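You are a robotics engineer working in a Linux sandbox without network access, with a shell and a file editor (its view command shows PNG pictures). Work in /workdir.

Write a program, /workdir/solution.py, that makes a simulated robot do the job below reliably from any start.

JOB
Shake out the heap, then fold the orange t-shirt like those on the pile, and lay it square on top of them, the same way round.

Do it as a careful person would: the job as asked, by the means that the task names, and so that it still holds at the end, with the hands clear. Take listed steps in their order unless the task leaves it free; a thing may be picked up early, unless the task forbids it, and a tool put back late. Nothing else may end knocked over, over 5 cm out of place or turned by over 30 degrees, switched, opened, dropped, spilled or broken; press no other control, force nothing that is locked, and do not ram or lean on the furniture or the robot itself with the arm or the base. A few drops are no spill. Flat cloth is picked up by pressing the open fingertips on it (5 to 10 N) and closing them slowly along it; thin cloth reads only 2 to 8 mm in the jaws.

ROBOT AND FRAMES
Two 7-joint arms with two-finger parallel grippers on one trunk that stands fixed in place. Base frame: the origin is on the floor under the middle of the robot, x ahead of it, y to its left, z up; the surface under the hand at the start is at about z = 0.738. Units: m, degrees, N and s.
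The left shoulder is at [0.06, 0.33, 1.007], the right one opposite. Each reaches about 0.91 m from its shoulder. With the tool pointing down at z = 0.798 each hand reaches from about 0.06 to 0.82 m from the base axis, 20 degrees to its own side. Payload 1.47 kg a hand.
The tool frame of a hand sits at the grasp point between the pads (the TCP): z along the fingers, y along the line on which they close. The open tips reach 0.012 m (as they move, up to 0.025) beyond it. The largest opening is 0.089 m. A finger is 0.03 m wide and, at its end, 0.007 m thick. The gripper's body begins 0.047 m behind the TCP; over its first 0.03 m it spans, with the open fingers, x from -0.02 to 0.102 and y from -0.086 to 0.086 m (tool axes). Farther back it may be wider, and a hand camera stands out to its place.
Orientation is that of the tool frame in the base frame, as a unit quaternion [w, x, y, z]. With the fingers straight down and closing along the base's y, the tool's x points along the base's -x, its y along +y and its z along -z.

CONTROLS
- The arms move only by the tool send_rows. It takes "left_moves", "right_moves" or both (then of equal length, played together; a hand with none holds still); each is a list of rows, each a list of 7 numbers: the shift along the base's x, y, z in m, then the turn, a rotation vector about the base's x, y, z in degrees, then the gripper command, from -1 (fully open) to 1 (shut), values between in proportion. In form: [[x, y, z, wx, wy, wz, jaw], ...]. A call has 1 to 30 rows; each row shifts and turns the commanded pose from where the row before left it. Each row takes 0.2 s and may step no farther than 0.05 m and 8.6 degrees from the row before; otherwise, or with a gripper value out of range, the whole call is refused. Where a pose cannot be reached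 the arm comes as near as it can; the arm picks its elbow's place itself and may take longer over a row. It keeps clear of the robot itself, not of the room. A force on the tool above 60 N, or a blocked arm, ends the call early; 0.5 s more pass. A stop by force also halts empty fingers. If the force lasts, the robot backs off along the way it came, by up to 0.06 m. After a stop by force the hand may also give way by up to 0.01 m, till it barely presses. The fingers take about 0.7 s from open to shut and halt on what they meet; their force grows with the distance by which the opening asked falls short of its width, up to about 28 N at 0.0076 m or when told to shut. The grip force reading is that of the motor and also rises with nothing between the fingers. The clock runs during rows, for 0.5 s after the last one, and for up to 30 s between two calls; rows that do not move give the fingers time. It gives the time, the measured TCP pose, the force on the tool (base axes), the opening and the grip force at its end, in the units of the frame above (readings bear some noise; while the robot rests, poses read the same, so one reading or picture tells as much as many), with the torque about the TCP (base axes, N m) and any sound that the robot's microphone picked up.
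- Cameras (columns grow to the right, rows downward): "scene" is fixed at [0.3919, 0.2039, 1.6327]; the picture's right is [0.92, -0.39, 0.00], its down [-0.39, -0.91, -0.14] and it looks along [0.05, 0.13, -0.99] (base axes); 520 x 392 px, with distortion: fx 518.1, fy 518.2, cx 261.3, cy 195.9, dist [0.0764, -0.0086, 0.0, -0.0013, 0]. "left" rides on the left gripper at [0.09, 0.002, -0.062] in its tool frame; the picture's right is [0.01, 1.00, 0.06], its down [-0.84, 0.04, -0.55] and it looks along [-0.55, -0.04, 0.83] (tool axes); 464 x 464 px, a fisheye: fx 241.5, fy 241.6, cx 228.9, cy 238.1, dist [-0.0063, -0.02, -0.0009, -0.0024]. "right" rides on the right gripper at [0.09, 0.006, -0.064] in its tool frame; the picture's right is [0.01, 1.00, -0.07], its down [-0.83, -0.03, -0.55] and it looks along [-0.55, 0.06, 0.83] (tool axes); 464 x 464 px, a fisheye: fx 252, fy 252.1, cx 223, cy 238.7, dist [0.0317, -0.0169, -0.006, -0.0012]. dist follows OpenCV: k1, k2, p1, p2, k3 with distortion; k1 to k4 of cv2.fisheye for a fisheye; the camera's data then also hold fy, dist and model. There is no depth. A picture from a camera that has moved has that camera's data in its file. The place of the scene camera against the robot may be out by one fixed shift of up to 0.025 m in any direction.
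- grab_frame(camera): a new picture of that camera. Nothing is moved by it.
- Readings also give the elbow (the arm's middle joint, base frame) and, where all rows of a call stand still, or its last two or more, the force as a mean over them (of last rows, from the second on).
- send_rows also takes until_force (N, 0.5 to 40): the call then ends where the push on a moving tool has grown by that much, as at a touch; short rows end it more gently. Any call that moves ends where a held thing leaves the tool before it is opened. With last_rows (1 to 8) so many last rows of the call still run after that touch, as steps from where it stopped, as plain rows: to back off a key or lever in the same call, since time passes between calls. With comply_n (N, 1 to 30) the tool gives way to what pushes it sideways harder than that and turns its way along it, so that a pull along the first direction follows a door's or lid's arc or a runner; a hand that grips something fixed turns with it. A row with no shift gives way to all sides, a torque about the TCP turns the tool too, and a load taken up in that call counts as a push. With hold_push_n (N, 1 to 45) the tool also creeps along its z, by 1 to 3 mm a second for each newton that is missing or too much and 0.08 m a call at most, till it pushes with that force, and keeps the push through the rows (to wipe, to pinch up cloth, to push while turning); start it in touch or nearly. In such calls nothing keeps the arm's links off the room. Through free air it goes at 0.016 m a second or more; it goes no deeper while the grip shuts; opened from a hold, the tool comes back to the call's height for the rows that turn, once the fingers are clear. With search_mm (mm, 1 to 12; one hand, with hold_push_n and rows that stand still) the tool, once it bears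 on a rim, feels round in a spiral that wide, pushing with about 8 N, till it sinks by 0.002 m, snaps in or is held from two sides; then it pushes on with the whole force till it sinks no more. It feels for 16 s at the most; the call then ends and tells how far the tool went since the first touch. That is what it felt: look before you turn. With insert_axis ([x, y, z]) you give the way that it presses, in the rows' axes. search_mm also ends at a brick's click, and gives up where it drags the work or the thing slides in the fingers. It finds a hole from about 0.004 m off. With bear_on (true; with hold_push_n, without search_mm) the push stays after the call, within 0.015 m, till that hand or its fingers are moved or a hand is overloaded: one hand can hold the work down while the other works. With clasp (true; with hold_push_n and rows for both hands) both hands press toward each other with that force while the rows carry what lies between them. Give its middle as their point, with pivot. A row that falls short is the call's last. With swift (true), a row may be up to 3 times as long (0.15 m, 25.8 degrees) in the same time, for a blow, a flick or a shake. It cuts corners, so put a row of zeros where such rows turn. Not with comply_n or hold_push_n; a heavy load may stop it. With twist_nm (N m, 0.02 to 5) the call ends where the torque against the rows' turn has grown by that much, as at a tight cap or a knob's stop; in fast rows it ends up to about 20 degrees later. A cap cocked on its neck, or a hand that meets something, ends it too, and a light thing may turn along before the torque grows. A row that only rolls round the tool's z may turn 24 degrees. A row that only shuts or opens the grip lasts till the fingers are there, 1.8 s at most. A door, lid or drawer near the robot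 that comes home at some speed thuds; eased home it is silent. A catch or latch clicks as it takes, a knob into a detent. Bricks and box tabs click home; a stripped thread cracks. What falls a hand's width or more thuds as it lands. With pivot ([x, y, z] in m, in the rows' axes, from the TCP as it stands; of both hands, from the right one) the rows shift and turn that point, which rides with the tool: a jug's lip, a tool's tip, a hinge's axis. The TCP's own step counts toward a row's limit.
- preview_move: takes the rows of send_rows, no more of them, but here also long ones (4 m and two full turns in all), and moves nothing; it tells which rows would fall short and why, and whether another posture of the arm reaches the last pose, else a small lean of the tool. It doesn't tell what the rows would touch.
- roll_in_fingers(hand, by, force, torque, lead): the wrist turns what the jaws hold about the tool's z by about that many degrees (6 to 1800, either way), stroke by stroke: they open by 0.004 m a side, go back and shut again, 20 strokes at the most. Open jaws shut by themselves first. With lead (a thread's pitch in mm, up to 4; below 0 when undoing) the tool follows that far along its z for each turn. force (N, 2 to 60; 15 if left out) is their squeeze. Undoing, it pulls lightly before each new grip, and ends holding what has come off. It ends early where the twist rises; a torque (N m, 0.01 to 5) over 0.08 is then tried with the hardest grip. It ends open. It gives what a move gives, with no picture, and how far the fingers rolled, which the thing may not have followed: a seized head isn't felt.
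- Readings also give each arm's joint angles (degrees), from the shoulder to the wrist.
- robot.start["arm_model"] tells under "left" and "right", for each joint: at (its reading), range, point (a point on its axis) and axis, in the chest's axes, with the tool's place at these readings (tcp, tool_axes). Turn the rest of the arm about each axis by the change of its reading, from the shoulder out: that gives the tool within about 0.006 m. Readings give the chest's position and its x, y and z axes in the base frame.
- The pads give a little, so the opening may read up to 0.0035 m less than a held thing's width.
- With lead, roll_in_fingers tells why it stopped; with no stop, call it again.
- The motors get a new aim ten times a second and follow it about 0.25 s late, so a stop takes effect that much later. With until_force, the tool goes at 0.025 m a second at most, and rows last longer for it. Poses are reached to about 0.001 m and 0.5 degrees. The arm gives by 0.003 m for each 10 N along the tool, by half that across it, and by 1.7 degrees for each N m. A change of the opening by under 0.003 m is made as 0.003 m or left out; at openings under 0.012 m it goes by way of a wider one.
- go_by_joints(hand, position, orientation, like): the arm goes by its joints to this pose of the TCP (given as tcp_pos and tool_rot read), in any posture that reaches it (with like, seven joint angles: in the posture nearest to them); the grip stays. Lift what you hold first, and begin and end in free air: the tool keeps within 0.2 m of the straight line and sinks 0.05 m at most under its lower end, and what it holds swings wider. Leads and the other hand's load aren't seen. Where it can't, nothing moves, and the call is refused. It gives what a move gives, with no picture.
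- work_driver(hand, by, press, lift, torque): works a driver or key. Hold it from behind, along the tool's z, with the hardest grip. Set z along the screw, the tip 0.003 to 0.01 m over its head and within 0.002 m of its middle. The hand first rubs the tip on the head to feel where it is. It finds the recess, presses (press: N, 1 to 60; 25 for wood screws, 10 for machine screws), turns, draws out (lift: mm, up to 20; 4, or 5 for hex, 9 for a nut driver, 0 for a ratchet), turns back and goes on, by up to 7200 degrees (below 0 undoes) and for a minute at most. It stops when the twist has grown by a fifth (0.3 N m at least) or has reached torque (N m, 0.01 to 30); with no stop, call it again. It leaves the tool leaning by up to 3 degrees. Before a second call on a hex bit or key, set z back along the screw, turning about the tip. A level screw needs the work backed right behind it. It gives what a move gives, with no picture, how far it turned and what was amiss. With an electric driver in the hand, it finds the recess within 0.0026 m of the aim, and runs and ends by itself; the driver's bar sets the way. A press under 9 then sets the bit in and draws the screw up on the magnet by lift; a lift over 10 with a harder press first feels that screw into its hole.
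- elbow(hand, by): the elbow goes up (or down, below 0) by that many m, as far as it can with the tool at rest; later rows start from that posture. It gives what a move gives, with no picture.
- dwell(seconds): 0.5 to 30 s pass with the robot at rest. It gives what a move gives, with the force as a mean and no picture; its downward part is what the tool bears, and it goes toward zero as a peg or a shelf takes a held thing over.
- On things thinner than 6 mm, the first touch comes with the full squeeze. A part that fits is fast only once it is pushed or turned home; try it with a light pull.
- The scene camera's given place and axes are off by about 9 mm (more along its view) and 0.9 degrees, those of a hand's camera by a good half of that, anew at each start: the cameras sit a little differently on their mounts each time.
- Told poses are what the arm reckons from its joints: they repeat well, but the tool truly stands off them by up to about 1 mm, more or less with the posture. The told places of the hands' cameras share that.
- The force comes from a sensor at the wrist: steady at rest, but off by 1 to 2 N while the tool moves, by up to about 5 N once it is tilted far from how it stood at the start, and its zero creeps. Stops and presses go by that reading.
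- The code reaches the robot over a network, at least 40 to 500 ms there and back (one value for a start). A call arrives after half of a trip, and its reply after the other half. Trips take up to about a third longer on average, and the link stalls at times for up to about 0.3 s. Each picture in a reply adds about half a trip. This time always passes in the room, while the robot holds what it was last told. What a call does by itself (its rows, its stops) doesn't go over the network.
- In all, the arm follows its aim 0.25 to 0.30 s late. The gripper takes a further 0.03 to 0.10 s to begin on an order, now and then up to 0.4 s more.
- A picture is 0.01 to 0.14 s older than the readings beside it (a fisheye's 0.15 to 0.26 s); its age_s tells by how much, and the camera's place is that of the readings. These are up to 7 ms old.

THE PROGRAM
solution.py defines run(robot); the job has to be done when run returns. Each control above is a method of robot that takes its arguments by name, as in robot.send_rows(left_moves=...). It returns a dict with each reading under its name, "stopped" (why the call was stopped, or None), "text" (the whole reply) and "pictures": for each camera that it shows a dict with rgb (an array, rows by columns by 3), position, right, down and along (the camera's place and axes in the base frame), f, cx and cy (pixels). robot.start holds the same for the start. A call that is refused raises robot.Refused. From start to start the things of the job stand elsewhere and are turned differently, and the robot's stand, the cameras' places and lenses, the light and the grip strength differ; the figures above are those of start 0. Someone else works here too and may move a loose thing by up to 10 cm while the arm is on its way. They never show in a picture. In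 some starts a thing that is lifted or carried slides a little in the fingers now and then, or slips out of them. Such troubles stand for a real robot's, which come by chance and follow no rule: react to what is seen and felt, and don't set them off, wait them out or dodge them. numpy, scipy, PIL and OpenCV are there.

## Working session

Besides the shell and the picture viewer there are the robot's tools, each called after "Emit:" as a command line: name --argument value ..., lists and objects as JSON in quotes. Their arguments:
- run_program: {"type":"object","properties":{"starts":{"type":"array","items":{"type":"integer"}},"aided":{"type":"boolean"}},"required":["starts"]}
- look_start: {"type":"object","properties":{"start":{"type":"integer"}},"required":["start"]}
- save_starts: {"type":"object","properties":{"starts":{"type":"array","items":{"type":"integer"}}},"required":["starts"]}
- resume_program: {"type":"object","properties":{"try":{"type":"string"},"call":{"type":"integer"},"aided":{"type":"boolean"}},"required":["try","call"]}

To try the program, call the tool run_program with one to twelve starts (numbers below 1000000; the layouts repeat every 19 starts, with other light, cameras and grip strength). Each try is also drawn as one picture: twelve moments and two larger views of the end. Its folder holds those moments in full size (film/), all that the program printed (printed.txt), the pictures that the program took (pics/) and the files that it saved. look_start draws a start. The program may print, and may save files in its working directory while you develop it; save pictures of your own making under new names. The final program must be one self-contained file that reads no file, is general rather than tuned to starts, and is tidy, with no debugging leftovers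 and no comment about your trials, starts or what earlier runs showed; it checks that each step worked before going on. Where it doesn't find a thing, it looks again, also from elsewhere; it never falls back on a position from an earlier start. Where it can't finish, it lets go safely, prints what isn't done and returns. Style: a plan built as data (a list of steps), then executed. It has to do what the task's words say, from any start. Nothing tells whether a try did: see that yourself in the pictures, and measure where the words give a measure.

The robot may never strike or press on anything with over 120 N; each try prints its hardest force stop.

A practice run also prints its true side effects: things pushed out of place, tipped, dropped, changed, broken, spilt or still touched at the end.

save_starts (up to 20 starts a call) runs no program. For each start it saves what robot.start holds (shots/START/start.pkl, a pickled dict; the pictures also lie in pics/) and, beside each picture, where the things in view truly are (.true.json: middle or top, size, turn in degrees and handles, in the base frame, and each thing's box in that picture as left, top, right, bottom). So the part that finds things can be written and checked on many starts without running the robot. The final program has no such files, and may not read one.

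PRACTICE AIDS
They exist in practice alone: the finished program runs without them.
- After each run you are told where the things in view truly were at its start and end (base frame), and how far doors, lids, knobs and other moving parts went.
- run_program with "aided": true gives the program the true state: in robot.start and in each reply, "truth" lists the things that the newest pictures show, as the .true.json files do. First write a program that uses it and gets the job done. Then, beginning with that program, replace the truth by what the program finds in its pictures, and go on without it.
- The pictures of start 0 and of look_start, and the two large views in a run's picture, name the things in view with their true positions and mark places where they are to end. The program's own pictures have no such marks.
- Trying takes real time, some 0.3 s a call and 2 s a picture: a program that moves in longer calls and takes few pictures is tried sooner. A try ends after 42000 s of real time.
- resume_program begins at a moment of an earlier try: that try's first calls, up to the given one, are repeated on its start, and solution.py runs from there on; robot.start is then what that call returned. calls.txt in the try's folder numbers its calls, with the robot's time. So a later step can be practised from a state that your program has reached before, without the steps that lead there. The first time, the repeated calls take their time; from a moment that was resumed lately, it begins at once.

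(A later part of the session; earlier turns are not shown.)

View /tmp/m.png

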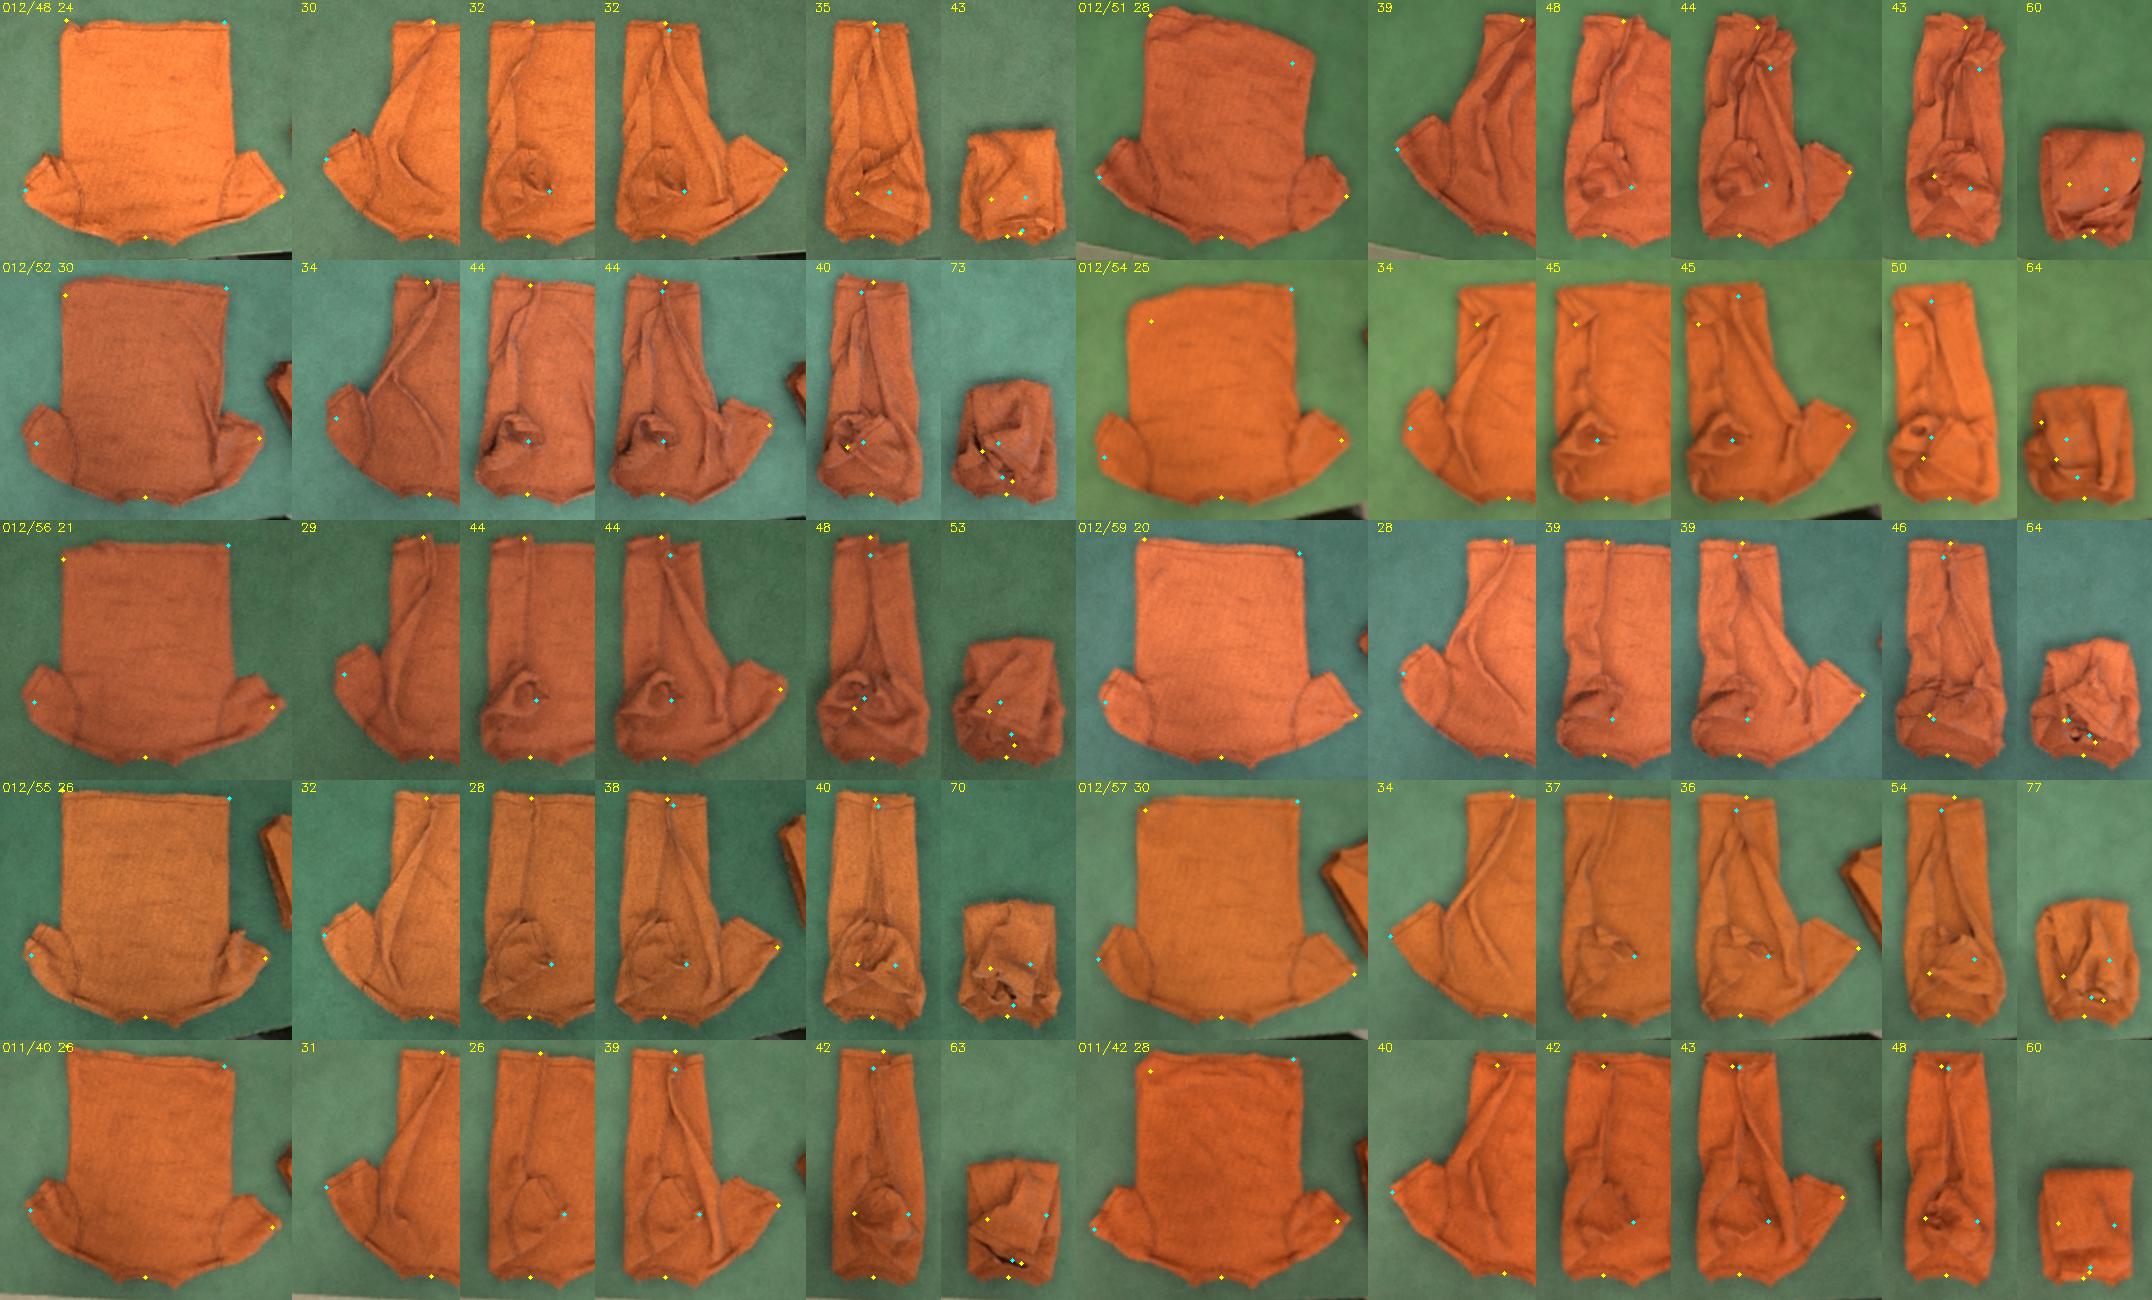

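```bash
cd /workdir && wc -l dev/parts/*.py && cat dev/parts/a_geom.py dev/parts/b_see.py
```

```text
  190 dev/parts/a_geom.py
  305 dev/parts/b_see.py
  112 dev/parts/c_survey.py
  446 dev/parts/d_job.py
   55 dev/parts/e_plan.py
 1108 total
"""Shake out a crumpled t-shirt, fold it like those on the pile and lay it on top of them."""
from collections import namedtuple
from contextlib import suppress

import cv2
import numpy as np
from scipy import ndimage as ndi
from scipy.optimize import least_squares
from scipy.spatial.transform import Rotation

HANDS = ("left", "right")
SHOULDER = {"left": np.array([0.06, 0.33, 1.007]), "right": np.array([0.06, -0.33, 1.007])}
WRIST_BACK, WRIST_SIDE = 0.247, 0.076   # from the TCP to the wrist, along and across the tool
LEAST_REACH, EASY_REACH, FULL_REACH = 0.16, 0.612, 0.638    # from the shoulder to the wrist
OPEN = 0.089
TIP = 0.0245                            # nearly shut fingertips, beyond the TCP


class Trouble(Exception):
    """A step did not give what it should."""


# ---------------------------------------------------------------- geometry

def norm(v):
    return np.linalg.norm(v, axis=-1)


def unit(v):
    v = np.asarray(v, float)
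    return v / (norm(v)[..., None] + 1e-12)


def heading(v):
    v = np.asarray(v)
    return np.degrees(np.arctan2(v[..., 1], v[..., 0]))


def toward(degrees):
    return np.stack([np.cos(np.radians(degrees)), np.sin(np.radians(degrees))], -1)


def wrap(degrees, period=360):
    return (degrees + period / 2) % period - period / 2


def turned(points, degrees):
    c, s = toward(degrees)
    return np.asarray(points) @ np.array([[c, s], [-s, c]])


def at(xy, z):
    return np.array([xy[0], xy[1], z], float)


def azimuth(hand, point):
    return float(heading(np.asarray(point)[:2] - SHOULDER[hand][:2]))


def finger_axis(tilt):
    """Where the fingers point when they lean from straight down by the vector tilt (degrees)."""
    lean = np.radians(norm(tilt))[..., None]
    return np.concatenate([unit(tilt) * np.sin(lean), -np.cos(lean)], -1)


def tool_turn(yaw, tilt):
    """The tool's orientation with its camera side toward yaw and its fingers leaning by tilt."""
    c, s = toward(yaw)
    upright = Rotation.from_matrix([[c, s, 0], [s, -c, 0], [0, 0, -1]])
    return Rotation.from_rotvec(np.radians([tilt[1], -tilt[0], 0])) * upright


def wrist_distance(hand, point, tilt):
    axis = finger_axis(np.asarray(tilt, float))
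    flange = point - WRIST_BACK * axis - SHOULDER[hand]
    return norm(flange - WRIST_SIDE * unit(flange - axis * (flange * axis).sum(-1, keepdims=True)))


def tool_pose(hand, stance):
    """Pose for a stance (x, y, z, yaw, tilt x, tilt y), leaning out or in as far as the reach needs."""
    point, outward = np.array(stance[:3]), azimuth(hand, stance)
    leans = np.arange(-40, 80, 0.5)
    tilts = stance[4:] + leans[:, None] * toward(outward)
    reach = wrist_distance(hand, point, tilts)
    best = np.argmin((reach - np.clip(reach, LEAST_REACH, EASY_REACH)) ** 2 + 4e-5 * np.abs(leans))
    point[:2] -= max(reach[best] - FULL_REACH, 0) * toward(outward)
    return point, tool_turn(outward + np.clip(stance[3] - outward, -160, 160), tilts[best])


def way(to=None, by=None, yaw=None, tilt=None, gap=None, rows=1):
    """A waypoint of one hand; whatever is left out stays as it is."""
    return dict(to=to, by=by, yaw=yaw, tilt=tilt, gap=gap, rows=rows)


# ---------------------------------------------------------------- arms

class Arms:
    """Turns waypoints into rows and keeps track of what each hand was told."""

    def __init__(self, robot):
        self.robot = robot
        self.reading = robot.start
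        self.gap = {hand: OPEN for hand in HANDS}
        self.told, self.stance = {}, {}
        for hand in HANDS:
            self.adopt(hand)

    def place(self, hand):
        return np.array(self.reading[hand + "_tcp_pos"])

    def turn(self, hand):
        return Rotation.from_quat(np.roll(self.reading[hand + "_tool_rot"], -1))

    def width(self, hand):
        return self.reading[hand + "_grip_width"]

    def adopt(self, hand):
        """Take the measured pose as the commanded one."""
        point, turn = self.place(hand), self.turn(hand)
        side, _, axis = turn.as_matrix().T
        tilt = unit(axis[:2]) * np.degrees(np.arccos(np.clip(-axis[2], -1, 1)))
        yaw = heading(Rotation.from_rotvec(np.radians([-tilt[1], tilt[0], 0])).apply(side))
        outward = azimuth(hand, point)
        self.told[hand] = point, turn
        self.stance[hand] = np.r_[point, outward + wrap(yaw - outward), tilt]

    def aim(self, hand, point):
        stance = self.stance[hand].copy()
        for key, part in (("to", slice(0, 3)), ("yaw", 3), ("tilt", slice(4, 6))):
            if point[key] is not None:
                stance[part] = point[key]
        if point["by"] is not None:
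            stance[:3] += point["by"]
        return stance

    def rows_to(self, hand, goal, count):
        """Rows along the way to a stance; they also make up for how far the hand stands off its last one."""
        start, shares = self.stance[hand], np.linspace(0, 1, count + 1)
        poses = [tool_pose(hand, start + share * (goal - start)) for share in shares]
        off, askew = self.told[hand][0] - poses[0][0], (self.told[hand][1] * poses[0][1].inv()).as_rotvec()
        poses = [(point + left * off, Rotation.from_rotvec(left * askew) * turn) for left, (point, turn) in zip(1 - shares, poses)]
        jaw = np.clip(1 - 2 * self.gap[hand] / OPEN, -1, 1)
        return np.array([[*(b[0] - a[0]), *np.degrees((b[1] * a[1].inv()).as_rotvec()), jaw]
                         for a, b in zip(poses, poses[1:])])

    def go(self, ways, **options):
        """Lead the hands through their waypoints together; tells why the move was stopped, if it was."""
        longest, widest = (0.147, 25.0) if options.get("swift") else (0.049, 8.4)
        rows = {hand: [] for hand in ways}
        for points in zip(*ways.values()):
            goals = {hand: self.aim(hand, point) for hand, point in zip(ways, points)}
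            self.gap.update({hand: point["gap"] for hand, point in zip(ways, points) if point["gap"] is not None})
            count = max(point["rows"] for point in points)
            while True:
                legs = {hand: self.rows_to(hand, goal, count) for hand, goal in goals.items()}
                excess = max(max(norm(leg[:, :3]).max() / longest, norm(leg[:, 3:6]).max() / widest)
                             for leg in legs.values())
                if excess <= 1 or count > 120:
                    break
                count = max(count + 1, int(0.9 * count * excess))
            for hand, goal in goals.items():
                rows[hand] += legs[hand].tolist()
                self.stance[hand], self.told[hand] = goal, tool_pose(hand, goal)
        for first in range(0, max(map(len, rows.values())), 30):
            moves = {hand + "_moves": rows[hand][first:first + 30] for hand in ways}
            self.reading = self.robot.send_rows(**moves, **options)
            stopped = self.reading["stopped"]
            if stopped:
                break
        for hand in ways:
            if stopped and self.width(hand) < 0.012:
                self.gap[hand] = 0
            if stopped or "out of reach" in self.reading["text"] or "hold_push_n" in options:
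                self.adopt(hand)
            elif not options.get("swift") or np.abs(rows[hand][-1][:6]).max() < 1e-6:
                self.told[hand] = self.place(hand), self.turn(hand)
        return stopped

    def straighten(self, hand, point):
        """Go to a waypoint by the joints, with the elbow up and the wrist in the middle of its range."""
        stance = self.aim(hand, point)
        place, turn = tool_pose(hand, stance)
        sign, outward = (1 if hand == "right" else -1), azimuth(hand, place)
        with suppress(self.robot.Refused):
            self.reading = self.robot.go_by_joints(
                hand=hand, position=place.tolist(), orientation=np.roll(turn.as_quat(), 1).tolist(),
                like=[sign * outward, 0, 0, 90, 0, 70, sign * (outward - float(stance[3]))])
            self.adopt(hand)


# ---------------------------------------------------------------- pictures as maps of the table

CELL = 0.002
MAP_X, MAP_Y = 1.1, 1.3                 # the map's far left corner
GRID = np.stack(np.meshgrid(MAP_X - CELL * np.arange(520), MAP_Y - CELL * np.arange(820), indexing="ij"), -1)


def cells(points):
    """Column and row in the map of places on the table."""
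    points = np.asarray(points, float)
    return np.stack([MAP_Y - points[..., 1], MAP_X - points[..., 0]], -1) / CELL


def places(columns_rows):
    return np.array([MAP_X, MAP_Y]) - CELL * np.asarray(columns_rows, float)[..., ::-1]


def sample(field, points):
    return ndi.map_coordinates(field, np.moveaxis(cells(np.atleast_2d(points))[..., ::-1], -1, 0), order=1, mode="nearest")


def filled(polygon):
    mask = np.zeros(GRID.shape[:2], np.uint8)
    return cv2.fillPoly(mask, [np.round(16 * cells(polygon)).astype(np.int32)], 1, shift=4) > 0


def distance_field(mask):
    """Distance to a mask's edge, below zero inside it."""
    inside, outside = (cv2.distanceTransform(m.astype(np.uint8), cv2.DIST_L2, cv2.DIST_MASK_PRECISE) for m in (mask, ~mask))
    return np.where(mask, 0.5 - inside, outside - 0.5) * CELL


def outline(mask):
    contours = cv2.findContours(mask.astype(np.uint8), cv2.RETR_EXTERNAL, cv2.CHAIN_APPROX_NONE)[0]
    return places(max(contours, key=len)[:, 0])


def middle(mask):
    return GRID[mask].mean(0)


def area(mask):
    return np.count_nonzero(mask) * CELL ** 2


def patches(mask, least):
    """The connected parts of a mask with at least that area, the largest first."""
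    _, labels, stats, _ = cv2.connectedComponentsWithStats(mask.astype(np.uint8), connectivity=4)
    sizes = stats[1:, cv2.CC_STAT_AREA] * CELL ** 2
    return [labels == i + 1 for i in np.argsort(-sizes) if sizes[i] >= least]


def morphed(mask, operation, radius):
    disc = cv2.getStructuringElement(cv2.MORPH_ELLIPSE, (2 * round(radius / CELL) + 1,) * 2)
    return cv2.morphologyEx(mask.astype(np.uint8), operation, disc) > 0


class Shot:
    """A hand camera's picture, with the camera's place corrected for how it sits on its bracket."""

    def __init__(self, picture, tool_place, tool_rotation, mount):
        self.picture = picture
        self.told_axes = np.array([picture["right"], picture["down"], picture["along"]])
        self.remount(mount)
        fingertips = tool_place + tool_rotation.apply([0.018, 0, TIP])
        self.past_fingers = np.cross(tool_rotation.apply([0, 1, 0]), fingertips - self.place)

    def remount(self, mount):
        self.place = self.picture["position"] + mount[:3] @ self.told_axes
        self.axes = Rotation.from_rotvec(mount[3:]).as_matrix() @ self.told_axes

    def pixels(self, points):
        """Where points show in the fisheye picture, and their angles from its axis."""
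        lens, seen = self.picture, (points - self.place) @ self.axes.T
        angle = np.arctan2(norm(seen[..., :2]), seen[..., 2])
        bent = angle * np.polyval([*lens["dist"][::-1], 1], angle ** 2)
        return unit(seen[..., :2]) * bent[..., None] * [lens["f"], lens["fy"]] + [lens["cx"], lens["cy"]], angle


class Map:
    """A shot laid out on the level plane at height z, sorted into table, cloth and print."""

    def __init__(self, shot, z):
        self.shot, self.z = shot, z
        rgb = shot.picture["rgb"]
        points = np.dstack([GRID, np.full(GRID.shape[:2], z)])
        pixels, angle = shot.pixels(points)
        self.seen = (angle < 1.05) & ((points - shot.place) @ shot.past_fingers > 0)
        self.seen &= ((pixels > 1) & (pixels < np.array(rgb.shape[1::-1]) - 2)).all(-1)
        smooth = cv2.GaussianBlur(rgb.astype(np.float32), (0, 0), 0.6)
        self.colour = cv2.remap(smooth, pixels.astype(np.float32), None, cv2.INTER_LINEAR) + 4
        red, green, blue = np.moveaxis(self.colour, -1, 0)
        redness = np.log(red / green)
        central = self.seen & (np.abs(GRID - [0.6, 0.45]) < [0.26, 0.5]).all(-1) & (redness < 0.15) & (green > 25)
        if area(central) < 0.003:
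            raise Trouble("the table does not show in the picture")
        ground = np.median(self.colour[central], 0)
        redness -= np.log(ground[0] / ground[1])
        self.bare = morphed(self.seen & (redness < 0.18) & (green < 1.6 * ground[1]), cv2.MORPH_OPEN, 0.006)
        self.orange = morphed(self.seen & (redness > 0.6), cv2.MORPH_OPEN, 0.002)
        dye = np.median(self.colour[self.orange], 0) if self.orange.any() else ground
        white = self.seen & (redness > 0.12) & (red > 0.8 * dye[0]) & (green > 0.5 * (dye[0] + dye[1]))
        self.cloth = ndi.binary_fill_holes(self.orange | white & morphed(self.orange, cv2.MORPH_CLOSE, 0.03))
        self.white = white & self.cloth & (blue > 1.6 * dye[2])


def corner_grip(mask, tip, inset):
    """A place just inside a corner of the cloth, and the heading from there into the cloth."""
    inward = unit(middle(mask & (norm(GRID - tip) < 0.04)) - tip)
    return tip + inset * inward, float(heading(inward))


def nearest(points, point):
    return points[np.argmin(norm(points - point))]


def farthest(points, point):
    return points[np.argmax(norm(points - point))]


def tips(edge, centre):
    """The points of an edge that stand out from the centre farther than their neighbours do, the farthest first."""
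    reach = norm(edge - centre)
    highest = reach >= np.where(norm(edge[:, None] - edge) < 0.04, reach, 0).max(1)
    return edge[highest][np.argsort(-reach[highest])]


def resampled(polygon, step):
    ring = np.vstack([polygon, polygon[:1]])
    run_length = np.r_[0, np.cumsum(norm(np.diff(ring, axis=0)))]
    marks = np.arange(0, run_length[-1], step)
    return np.stack([np.interp(marks, run_length, ring[:, k]) for k in (0, 1)], -1)


def whole(half):
    """A symmetric outline from its right half."""
    half = np.array(half, float)
    return np.vstack([half, half[-2:0:-1] * [-1, 1]])


class Frame:
    """A place on the table and a heading; its own coordinates run to the right and ahead."""

    def __init__(self, origin, ahead):
        self.origin, self.ahead = np.asarray(origin, float), float(ahead)

    def on_table(self, points):
        return self.origin + turned(points, self.ahead - 90)

    def own(self, points):
        return turned(points - self.origin, 90 - self.ahead)


class Box(Frame):
    """The rectangle that folded cloth fills, heading roughly the given way."""

    def __init__(self, mask, roughly, within=40):
        points = GRID[mask]

        def extent(ahead):
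            return np.percentile(turned(points, 90 - ahead), [1.5, 98.5], axis=0)

        ahead = min(roughly + np.arange(-within - 0.1, within + 1), key=lambda a: np.prod(np.diff(extent(a), axis=0)))
        low, high = extent(ahead)
        super().__init__(turned((low + high) / 2, ahead - 90), ahead)
        self.size = (high - low) / 0.97

    def zone(self, margin):
        return (np.abs(self.own(GRID)) < self.size / 2 + margin).all(-1)


def folded_shirt(view):
    """The squarest thick patch of cloth that shows a print; the print lies toward the end without the collar."""
    best, best_score = None, 0.001
    for core in patches(distance_field(view.cloth) < -0.06, 0.001):
        around = view.cloth & (distance_field(core) < 0.09)
        mark = view.white & (distance_field(core) < 0.055)
        if mark.any():
            box = Box(around, heading(middle(around) - middle(mark)))
            score = area(mark) * (area(around & box.zone(0)) / area(around | box.zone(0))) ** 4
            if score > best_score:
                best, best_score = box, score
    return best


def match(view, pattern, near):
    """Where in a map a square piece of another map shows again, or None."""
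    reach, size = 20, len(pattern)
    window = cv2.getRectSubPix(view.colour[..., 2].copy(), (size + 2 * reach,) * 2, tuple(cells(near)))
    likeness = cv2.resize(cv2.matchTemplate(window, pattern, cv2.TM_CCOEFF_NORMED), None, fx=9, fy=9,
                          interpolation=cv2.INTER_CUBIC)
    _, best, _, spot = cv2.minMaxLoc(likeness)
    return places(cells(near) + (np.array(spot) - 4) / 9 - reach) if best > 0.8 else None


def camera_mount(sightings, guess):
    """How the camera sits on its bracket, from where a point of known height shows in several shots."""
    def misses(values):
        for shot, _ in sightings:
            shot.remount(values[:6])
        return np.concatenate([(shot.pixels(values[6:])[0] - pixel) / 0.4 for shot, pixel in sightings]
                              + [values[:3] / 0.004, values[3:6] / 0.008, (values[8:] - guess[2]) / 0.002])

    found = least_squares(misses, np.r_[np.zeros(6), guess], x_scale=0.01, loss="soft_l1")
    note('mount', found.x, 'misses', found.fun)  #DEV
    return found.x[:6] if len(sightings) > 3 and np.median(np.abs(found.fun)) < 2 else None


# ---------------------------------------------------------------- the shirt's cut
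# Shirt coordinates: across the shirt to the right, and along it toward the collar, from the back of the neck.

CUT = whole([(0, 0), (0.03, 0.001), (0.056, 0.012), (0.068, 0), (0.138, -0.036), (0.245, -0.102),
             (0.196, -0.176), (0.152, -0.163), (0.152, -0.402), (0, -0.402)])
CUT_EDGE = resampled(CUT, 0.012)
CUT_ORIGIN = np.array([0.55, 0.7])      # where the cut is drawn in the map
CUT_FIELD = distance_field(filled(CUT + CUT_ORIGIN))
CUT_MIDDLE = middle(CUT_FIELD < 0) - CUT_ORIGIN
CUT_AREA = area(CUT_FIELD < 0)
PRINT = np.array([0, -0.165])
NO_CREASE = 0.4


def cut_distance(points):
    return sample(CUT_FIELD, points + CUT_ORIGIN)


def rings(mask):
    """A mask sampled on rings about its middle."""
    radii = np.arange(0.005, 0.33, 0.01)[:, None, None]
    return sample(mask.astype(np.float32), middle(mask) + radii * toward(np.arange(0, 360, 4))), radii[..., 0]


class Lie:
    """How the shirt lies: its cut, doubled over along one crease, a little stretched, turned and shifted."""

    shapes = []

    def __init__(self, values):
        self.shift, self.angle = values[:2], np.degrees(values[2])
        self.error = self.face = None
        self.normal, self.offset = toward(np.degrees(values[3])), values[4]
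        self.matrix = turned(np.eye(2) + [[values[5], values[7]], [values[7], values[6]]], self.angle)
        self.values = values  #DEV

    def beyond(self, points):
        return (points - CUT_MIDDLE) @ self.normal - self.offset

    def mirrored(self, points):
        return points - 2 * self.beyond(points)[..., None] * self.normal

    def distance(self, points):
        """Distance to the doubled cut's edge, below zero inside it."""
        return np.maximum(np.minimum(cut_distance(points), cut_distance(self.mirrored(points))), self.beyond(points))

    def on_table(self, points):
        points = np.where(self.beyond(points)[..., None] > 0, self.mirrored(points), points)
        return (points - CUT_MIDDLE) @ self.matrix + self.shift

    def in_shirt(self, points):
        return (points - self.shift) @ np.linalg.inv(self.matrix) + CUT_MIDDLE

    def frame(self):
        """At the back of the neck, heading from the hem to the collar."""
        return Frame(self.shift - CUT_MIDDLE @ self.matrix, heading(self.matrix[1]))

    @classmethod
    def misfit(cls, values, edge, field):
        lie = cls(values)
        uncovered = np.maximum(sample(field, lie.on_table(CUT_EDGE)), 0)
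        return np.r_[lie.distance(lie.in_shirt(edge)), uncovered, 0.5 * values[5:]]

    @classmethod
    def catalogue(cls):
        if not cls.shapes:
            creases = [(a, d) for a in np.radians(np.arange(0, 360, 15)) for d in (0.01, 0.03, 0.05, 0.08, 0.11, 0.14, 0.17)]
            for crease in creases + [(0, NO_CREASE)]:
                mask = cls(np.r_[0, 0, 0, crease, 0, 0, 0]).distance(GRID - CUT_ORIGIN) < 0
                shape, radii = rings(mask)
                off_centre = middle(mask) - CUT_ORIGIN - CUT_MIDDLE
                cls.shapes.append((crease, off_centre, np.fft.rfft(shape * radii).conj(), (shape * radii).sum()))
        return cls.shapes

    @classmethod
    def seen(cls, view, mask):
        """The lie that explains a mask, or None. Its error is the misfit of the edge; its face is 1 with the print up."""
        if area(mask) < 0.52 * CUT_AREA:
            return None
        shape, radii = rings(mask)
        spectrum, centre, guesses = np.fft.rfft(shape), middle(mask), []
        for crease, off_centre, known, size in cls.catalogue():
            overlap = np.fft.irfft((spectrum * known).sum(0))
            angle = 4 * np.argmax(overlap)
            score = overlap.max() / (size + (shape * radii).sum() - overlap.max())
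            guesses.append((score, np.r_[centre - turned(off_centre, angle), np.radians(angle), crease, 0, 0, 0]))
        edge, field = resampled(outline(mask), 0.008), distance_field(mask)
        best = min((least_squares(cls.misfit, guess, args=(edge, field), loss="soft_l1", f_scale=0.004,
                                  x_scale=[1, 1, 5, 5, 1, 5, 5, 5], max_nfev=30)
                    for _, guess in sorted(guesses, key=lambda g: -g[0])[:12]), key=lambda found: found.cost)
        lie = cls(best.x)
        lie.error = np.sqrt(np.sum(best.fun ** 2) / len(edge))
        print_shows = area(view.white & mask & (lie.beyond(lie.in_shirt(GRID)) < -0.035)) > 2e-5
        lie.face = 1 if print_shows == (lie.beyond(PRINT) < 0) else -1
        return lie if lie.error < 0.018 * area(mask) / CUT_AREA else None
```

```bash
cd /workdir && cat dev/parts/c_survey.py dev/parts/e_plan.py dev/m_full.py dev/build.py
```

```text
# ---------------------------------------------------------------- looking round

OVERVIEW = np.array([0.42, 0.55, 1.28])
PARK = {"right": way((0.36, -0.4, 1.05), yaw=0, tilt=(0, 0)), "left": way(OVERVIEW, yaw=0, tilt=(10, 0))}
TABLE_GUESS, PILE_GUESS = 0.738, 0.04
PILE_GIVE = 0.0                         # how far a light touch dents the pile
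# Looks at the pile: the hand's turn from the arm's heading, its offset to the right and ahead, and its height.
PILE_LOOKS = [(0, 0, -0.06, 0.24), (0, 0.15, 0, 0.2), (0, -0.15, -0.12, 0.4), (125, 0, -0.02, 0.2),
              (125, -0.14, 0.12, 0.42), (-125, 0, -0.02, 0.2), (-125, 0.14, 0.08, 0.42)]


class Bench:
    """The robot at its table: what it has found out about both, and its ways of looking."""

    def __init__(self, robot):
        self.robot, self.arms = robot, Arms(robot)
        self.mount, self.table = np.zeros(6), TABLE_GUESS
        self.room = self.pile = self.pile_top = None

    def park(self):
        self.arms.go({hand: [PARK[hand]] for hand in HANDS}, swift=True)
        for hand in HANDS:
            if abs(self.arms.reading[hand + "_joint angles"][2]) > 40:
                self.arms.straighten(hand, PARK[hand])

    def feel(self, spot, above, below, force):
        """The height of what lies at a spot, felt with the fingertips between two heights."""
        self.arms.go({"left": [way(at(spot, above + 0.16), yaw=azimuth("left", spot), tilt=(0, 0), gap=0.03), way(at(spot, above + TIP))]})
        touched = self.arms.go({"left": [way(at(spot, below + TIP), rows=12)]}, until_force=force)
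        height = self.arms.place("left")[2] - TIP
        self.arms.go({"left": [way(by=(0, 0, 0.2))]})
        if not touched:
            raise Trouble("the fingertips felt nothing")
        return height

    def shoot(self, point, yaw=0.0, tilt=(10, 0)):
        self.arms.go({"left": [way(point, yaw=yaw, tilt=tilt), way(rows=2)]}, swift=True)
        picture = self.robot.grab_frame(camera="left")["pictures"]["left"]
        return Shot(picture, self.arms.place("left"), self.arms.turn("left"), self.mount)

    def find_table(self):
        """See how far the table reaches and feel how high it is."""
        for hand, point in PARK.items():
            self.arms.straighten(hand, point)
        self.park()
        bare = Map(self.shoot(OVERVIEW), self.table).bare
        bare = patches(bare, 0)[0]
        self.room = -distance_field(filled(cv2.convexHull(outline(bare).astype(np.float32))[:, 0]))
        spot = nearest(GRID[distance_field(bare) < -0.12], OVERVIEW[:2])
        self.table = self.feel(spot, TABLE_GUESS + 0.04, TABLE_GUESS - 0.04, 4)

    def spot_pile(self):
        for shift in ((0, -0.35, 0), (0, 0, 0), (-0.05, -0.5, -0.03), (0, 0.2, 0)):
            box = folded_shirt(Map(self.shoot(OVERVIEW + shift), self.table + PILE_GUESS))
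            if box:
                return box
        raise Trouble("the pile was not found")

    def shoot_pile(self, turn, right, ahead, height):
        yaw = azimuth("left", self.pile.origin) + turn
        return self.shoot(at(Frame(self.pile.origin, yaw).on_table((right, ahead)), self.pile_top + height), yaw, (0, 0))

    def find_pile(self):
        """Find the pile and feel its top; its print, seen from several sides, tells how the camera sits."""
        self.pile = self.spot_pile()
        self.pile_top = self.feel(self.pile.origin, self.table + 2 * PILE_GUESS, self.table - 0.005, 2) + PILE_GIVE
        note('FELT pile', self.pile_top - self.table); self.pile_top = self.table + 0.036  #DEV
        if self.pile_top < self.table + PILE_GIVE + 0.005:
            raise Trouble("the pile is not where it was")
        views = [Map(self.shoot_pile(*look), self.pile_top) for look in PILE_LOOKS]
        mark = self.pile.on_table((0, -0.03))
        pattern = cv2.getRectSubPix(views[0].colour[..., 2].copy(), (55, 55), tuple(cells(mark)))
        found = [(view.shot, match(view, pattern, mark)) for view in views]
        sightings = [(shot, shot.pixels(at(spot, self.pile_top))[0]) for shot, spot in found if spot is not None]
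        mount = camera_mount(sightings, at(mark, self.pile_top))
        if mount is None:
            raise Trouble("the looks at the pile do not agree")
        self.mount = mount
        self.measure_pile()

    def measure_pile(self):
        """See from right above it how the pile stands now."""
        box = folded_shirt(Map(self.shoot_pile(*PILE_LOOKS[0]), self.pile_top - 0.008))
        if not box:
            self.pile = self.spot_pile()
            raise Trouble("the pile is not where it was")
        self.pile = box
        note('pile', self.pile.origin, self.pile.ahead, self.pile.size, self.pile_top, 'table', self.table)  #DEV

    def find_shirt(self):
        """The table from above and where on it the loose shirt lies, or None."""
        best = None
        for shift in ((0, 0, 0), (-0.1, 0.05, 0), (0.1, 0.1, -0.02), (0, -0.25, 0)):
            view = Map(self.shoot(OVERVIEW + shift), self.table + 0.005)
            if area(view.bare & self.pile.zone(-0.015)) > 0.003:
                note('PILE MOVED')  #DEV
                self.pile = self.spot_pile()
                self.measure_pile()
            found = patches(view.cloth & ~self.pile.zone(0.012), 0.012)
            if found:
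                best = view, found[0]
                if view.seen[morphed(found[0], cv2.MORPH_DILATE, 0.006)].all():
                    break
        return best

    def look(self):
        found = self.find_shirt()
        if not found:
            raise Trouble("the shirt was not found")
        return found




# ---------------------------------------------------------------- the plan

# Each step checks its own result. One that has used up its tries sends the job back to the step named in "back".
Step = namedtuple("Step", "name action details tries back")
AFRESH = "have the shirt on the table"
PLAN = [
    Step("find the table", Job.find_table, (), 3, None),
    Step("find the pile", Job.find_pile, (), 3, None),
    Step(AFRESH, Job.clear_pile, (), 3, None),
    Step("shake the shirt out flat", Job.spread, (), 2, None),
    Step("smooth one sleeve", Job.smooth_sleeve, (1,), 1, AFRESH),
    Step("smooth the other sleeve", Job.smooth_sleeve, (-1,), 1, AFRESH),
    Step("fold in one corner of the hem", Job.fold_corner, (1,), 3, AFRESH),
    Step("fold in one side and its sleeve", Job.fold_sleeve, (1,), 3, AFRESH),
    Step("fold in the other corner of the hem", Job.fold_corner, (-1,), 3, AFRESH),
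    Step("fold in the other side and its sleeve", Job.fold_sleeve, (-1,), 3, AFRESH),
    Step("fold the hem up to the shoulders", Job.fold_hem, (), 3, AFRESH),
    Step("look at the pile again", Job.measure_pile, (), 3, None),
    Step("lay the shirt on the pile", Job.lay_on_pile, (), 3, AFRESH),
    Step("square it up", Job.square_up, (), 2, None),
    Step("see that it lies neatly on the pile", Job.check_stack, (), 1, AFRESH),
]
ROUNDS = 8


def carry_out(job, step):
    """Try a step; gives what went wrong last, or None once it has worked."""
    for _ in range(step.tries):
        try:
            step.action(job, *step.details)
            return None
        except (Trouble, job.robot.Refused) as trouble:
            fault = str(trouble)
            note('TROUBLE', step.name, ':', fault)  #DEV
            job.let_go()
    return fault


def run(robot):
    job, index, rounds = Job(robot), 0, 1
    robot.job = job  #DEV
    while index < len(PLAN):
        step = PLAN[index]
        robot.limit = robot.limits[step.action != Job.spread]  #DEV
        fault = carry_out(job, step)
        if not fault:
            index += 1
        elif step.back and rounds < ROUNDS:
            index, rounds = [earlier.name for earlier in PLAN].index(step.back), rounds + 1
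        else:
            print(f"Not done, as {fault}: " + "; ".join(left.name for left in PLAN[index:]))
            return
    print("The shirt lies folded on the pile.")
import traceback
whole_job=run
def extras(j):
    def see():
        j.view_stack(); j.shoot(at(j.pile.origin - 0.28 * toward(-100), j.pile_top + 0.06), -100, 60 * toward(-100)); j.arms.go({'left':[way(by=(0,0,0.15))]})
    def pat():
        note('EXTRA pat')
        for y in (0.0,-0.065):
            p=j.pile.on_table((0,y))
            j.arms.go({'left':[way(at(p,j.pile_top+0.16),yaw=j.pile.ahead,tilt=(0,0),gap=0.06)]},swift=True)
            j.arms.go({'left':[way(at(p,j.pile_top+0.05))]})
            j.arms.go({'left':[way(by=(0,0,-0.055),rows=6)]},until_force=12)
            j.arms.go({'left':[way(rows=2),way(by=(0,0,0.1))]})
        see()
    def smooth():
        note('EXTRA smooth')
        for side in (1,-1): j.stroke(*j.pile.on_table([(0.052*side,0.068),(0.06*side,0.082)]),j.pile_top+0.016)
        see()
    for f in (pat,smooth)[::1 if number()%2 else -1]: f()
    note('EXTRA off'); j.park(); j.clear_pile(); j.look(); j.measure_pile()
def run(robot):
    robot=Logged(robot); robot.limits=(4500,7200); N=number()%12
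    V.update(inward=(0,25)[N%2],late=(0,0.8)[N//2%2] if N%2 else 0.8)
    note('VARIANT',V)
    try:
        whole_job(robot)
        if robot.job.brought_over: extras(robot.job)
    except (Exception,TimeUp) as e:
        note(traceback.format_exc()); print('EXC',repr(e)[:100])
"""build.py dev MAIN.py | final"""
import sys,glob,re
s=''.join(open(f).read() for f in sorted(glob.glob('/workdir/dev/parts/*.py')))
if sys.argv[1]=='final':
    s=''.join(l for l in s.splitlines(True) if '#DEV' not in l).rstrip()+'\n'
    open('/workdir/solution.py','w').write(s)
else:
    head="\nimport sys; sys.path.insert(0,'/workdir/dev')\nfrom wrap import note, number, Logged, TimeUp\n"
    open('/workdir/dev/lib.py','w').write(s+"\nimport sys\ndef note(*a): pass\n")
    open('/workdir/solution.py','w').write(s+head+open(sys.argv[2]).read())
```

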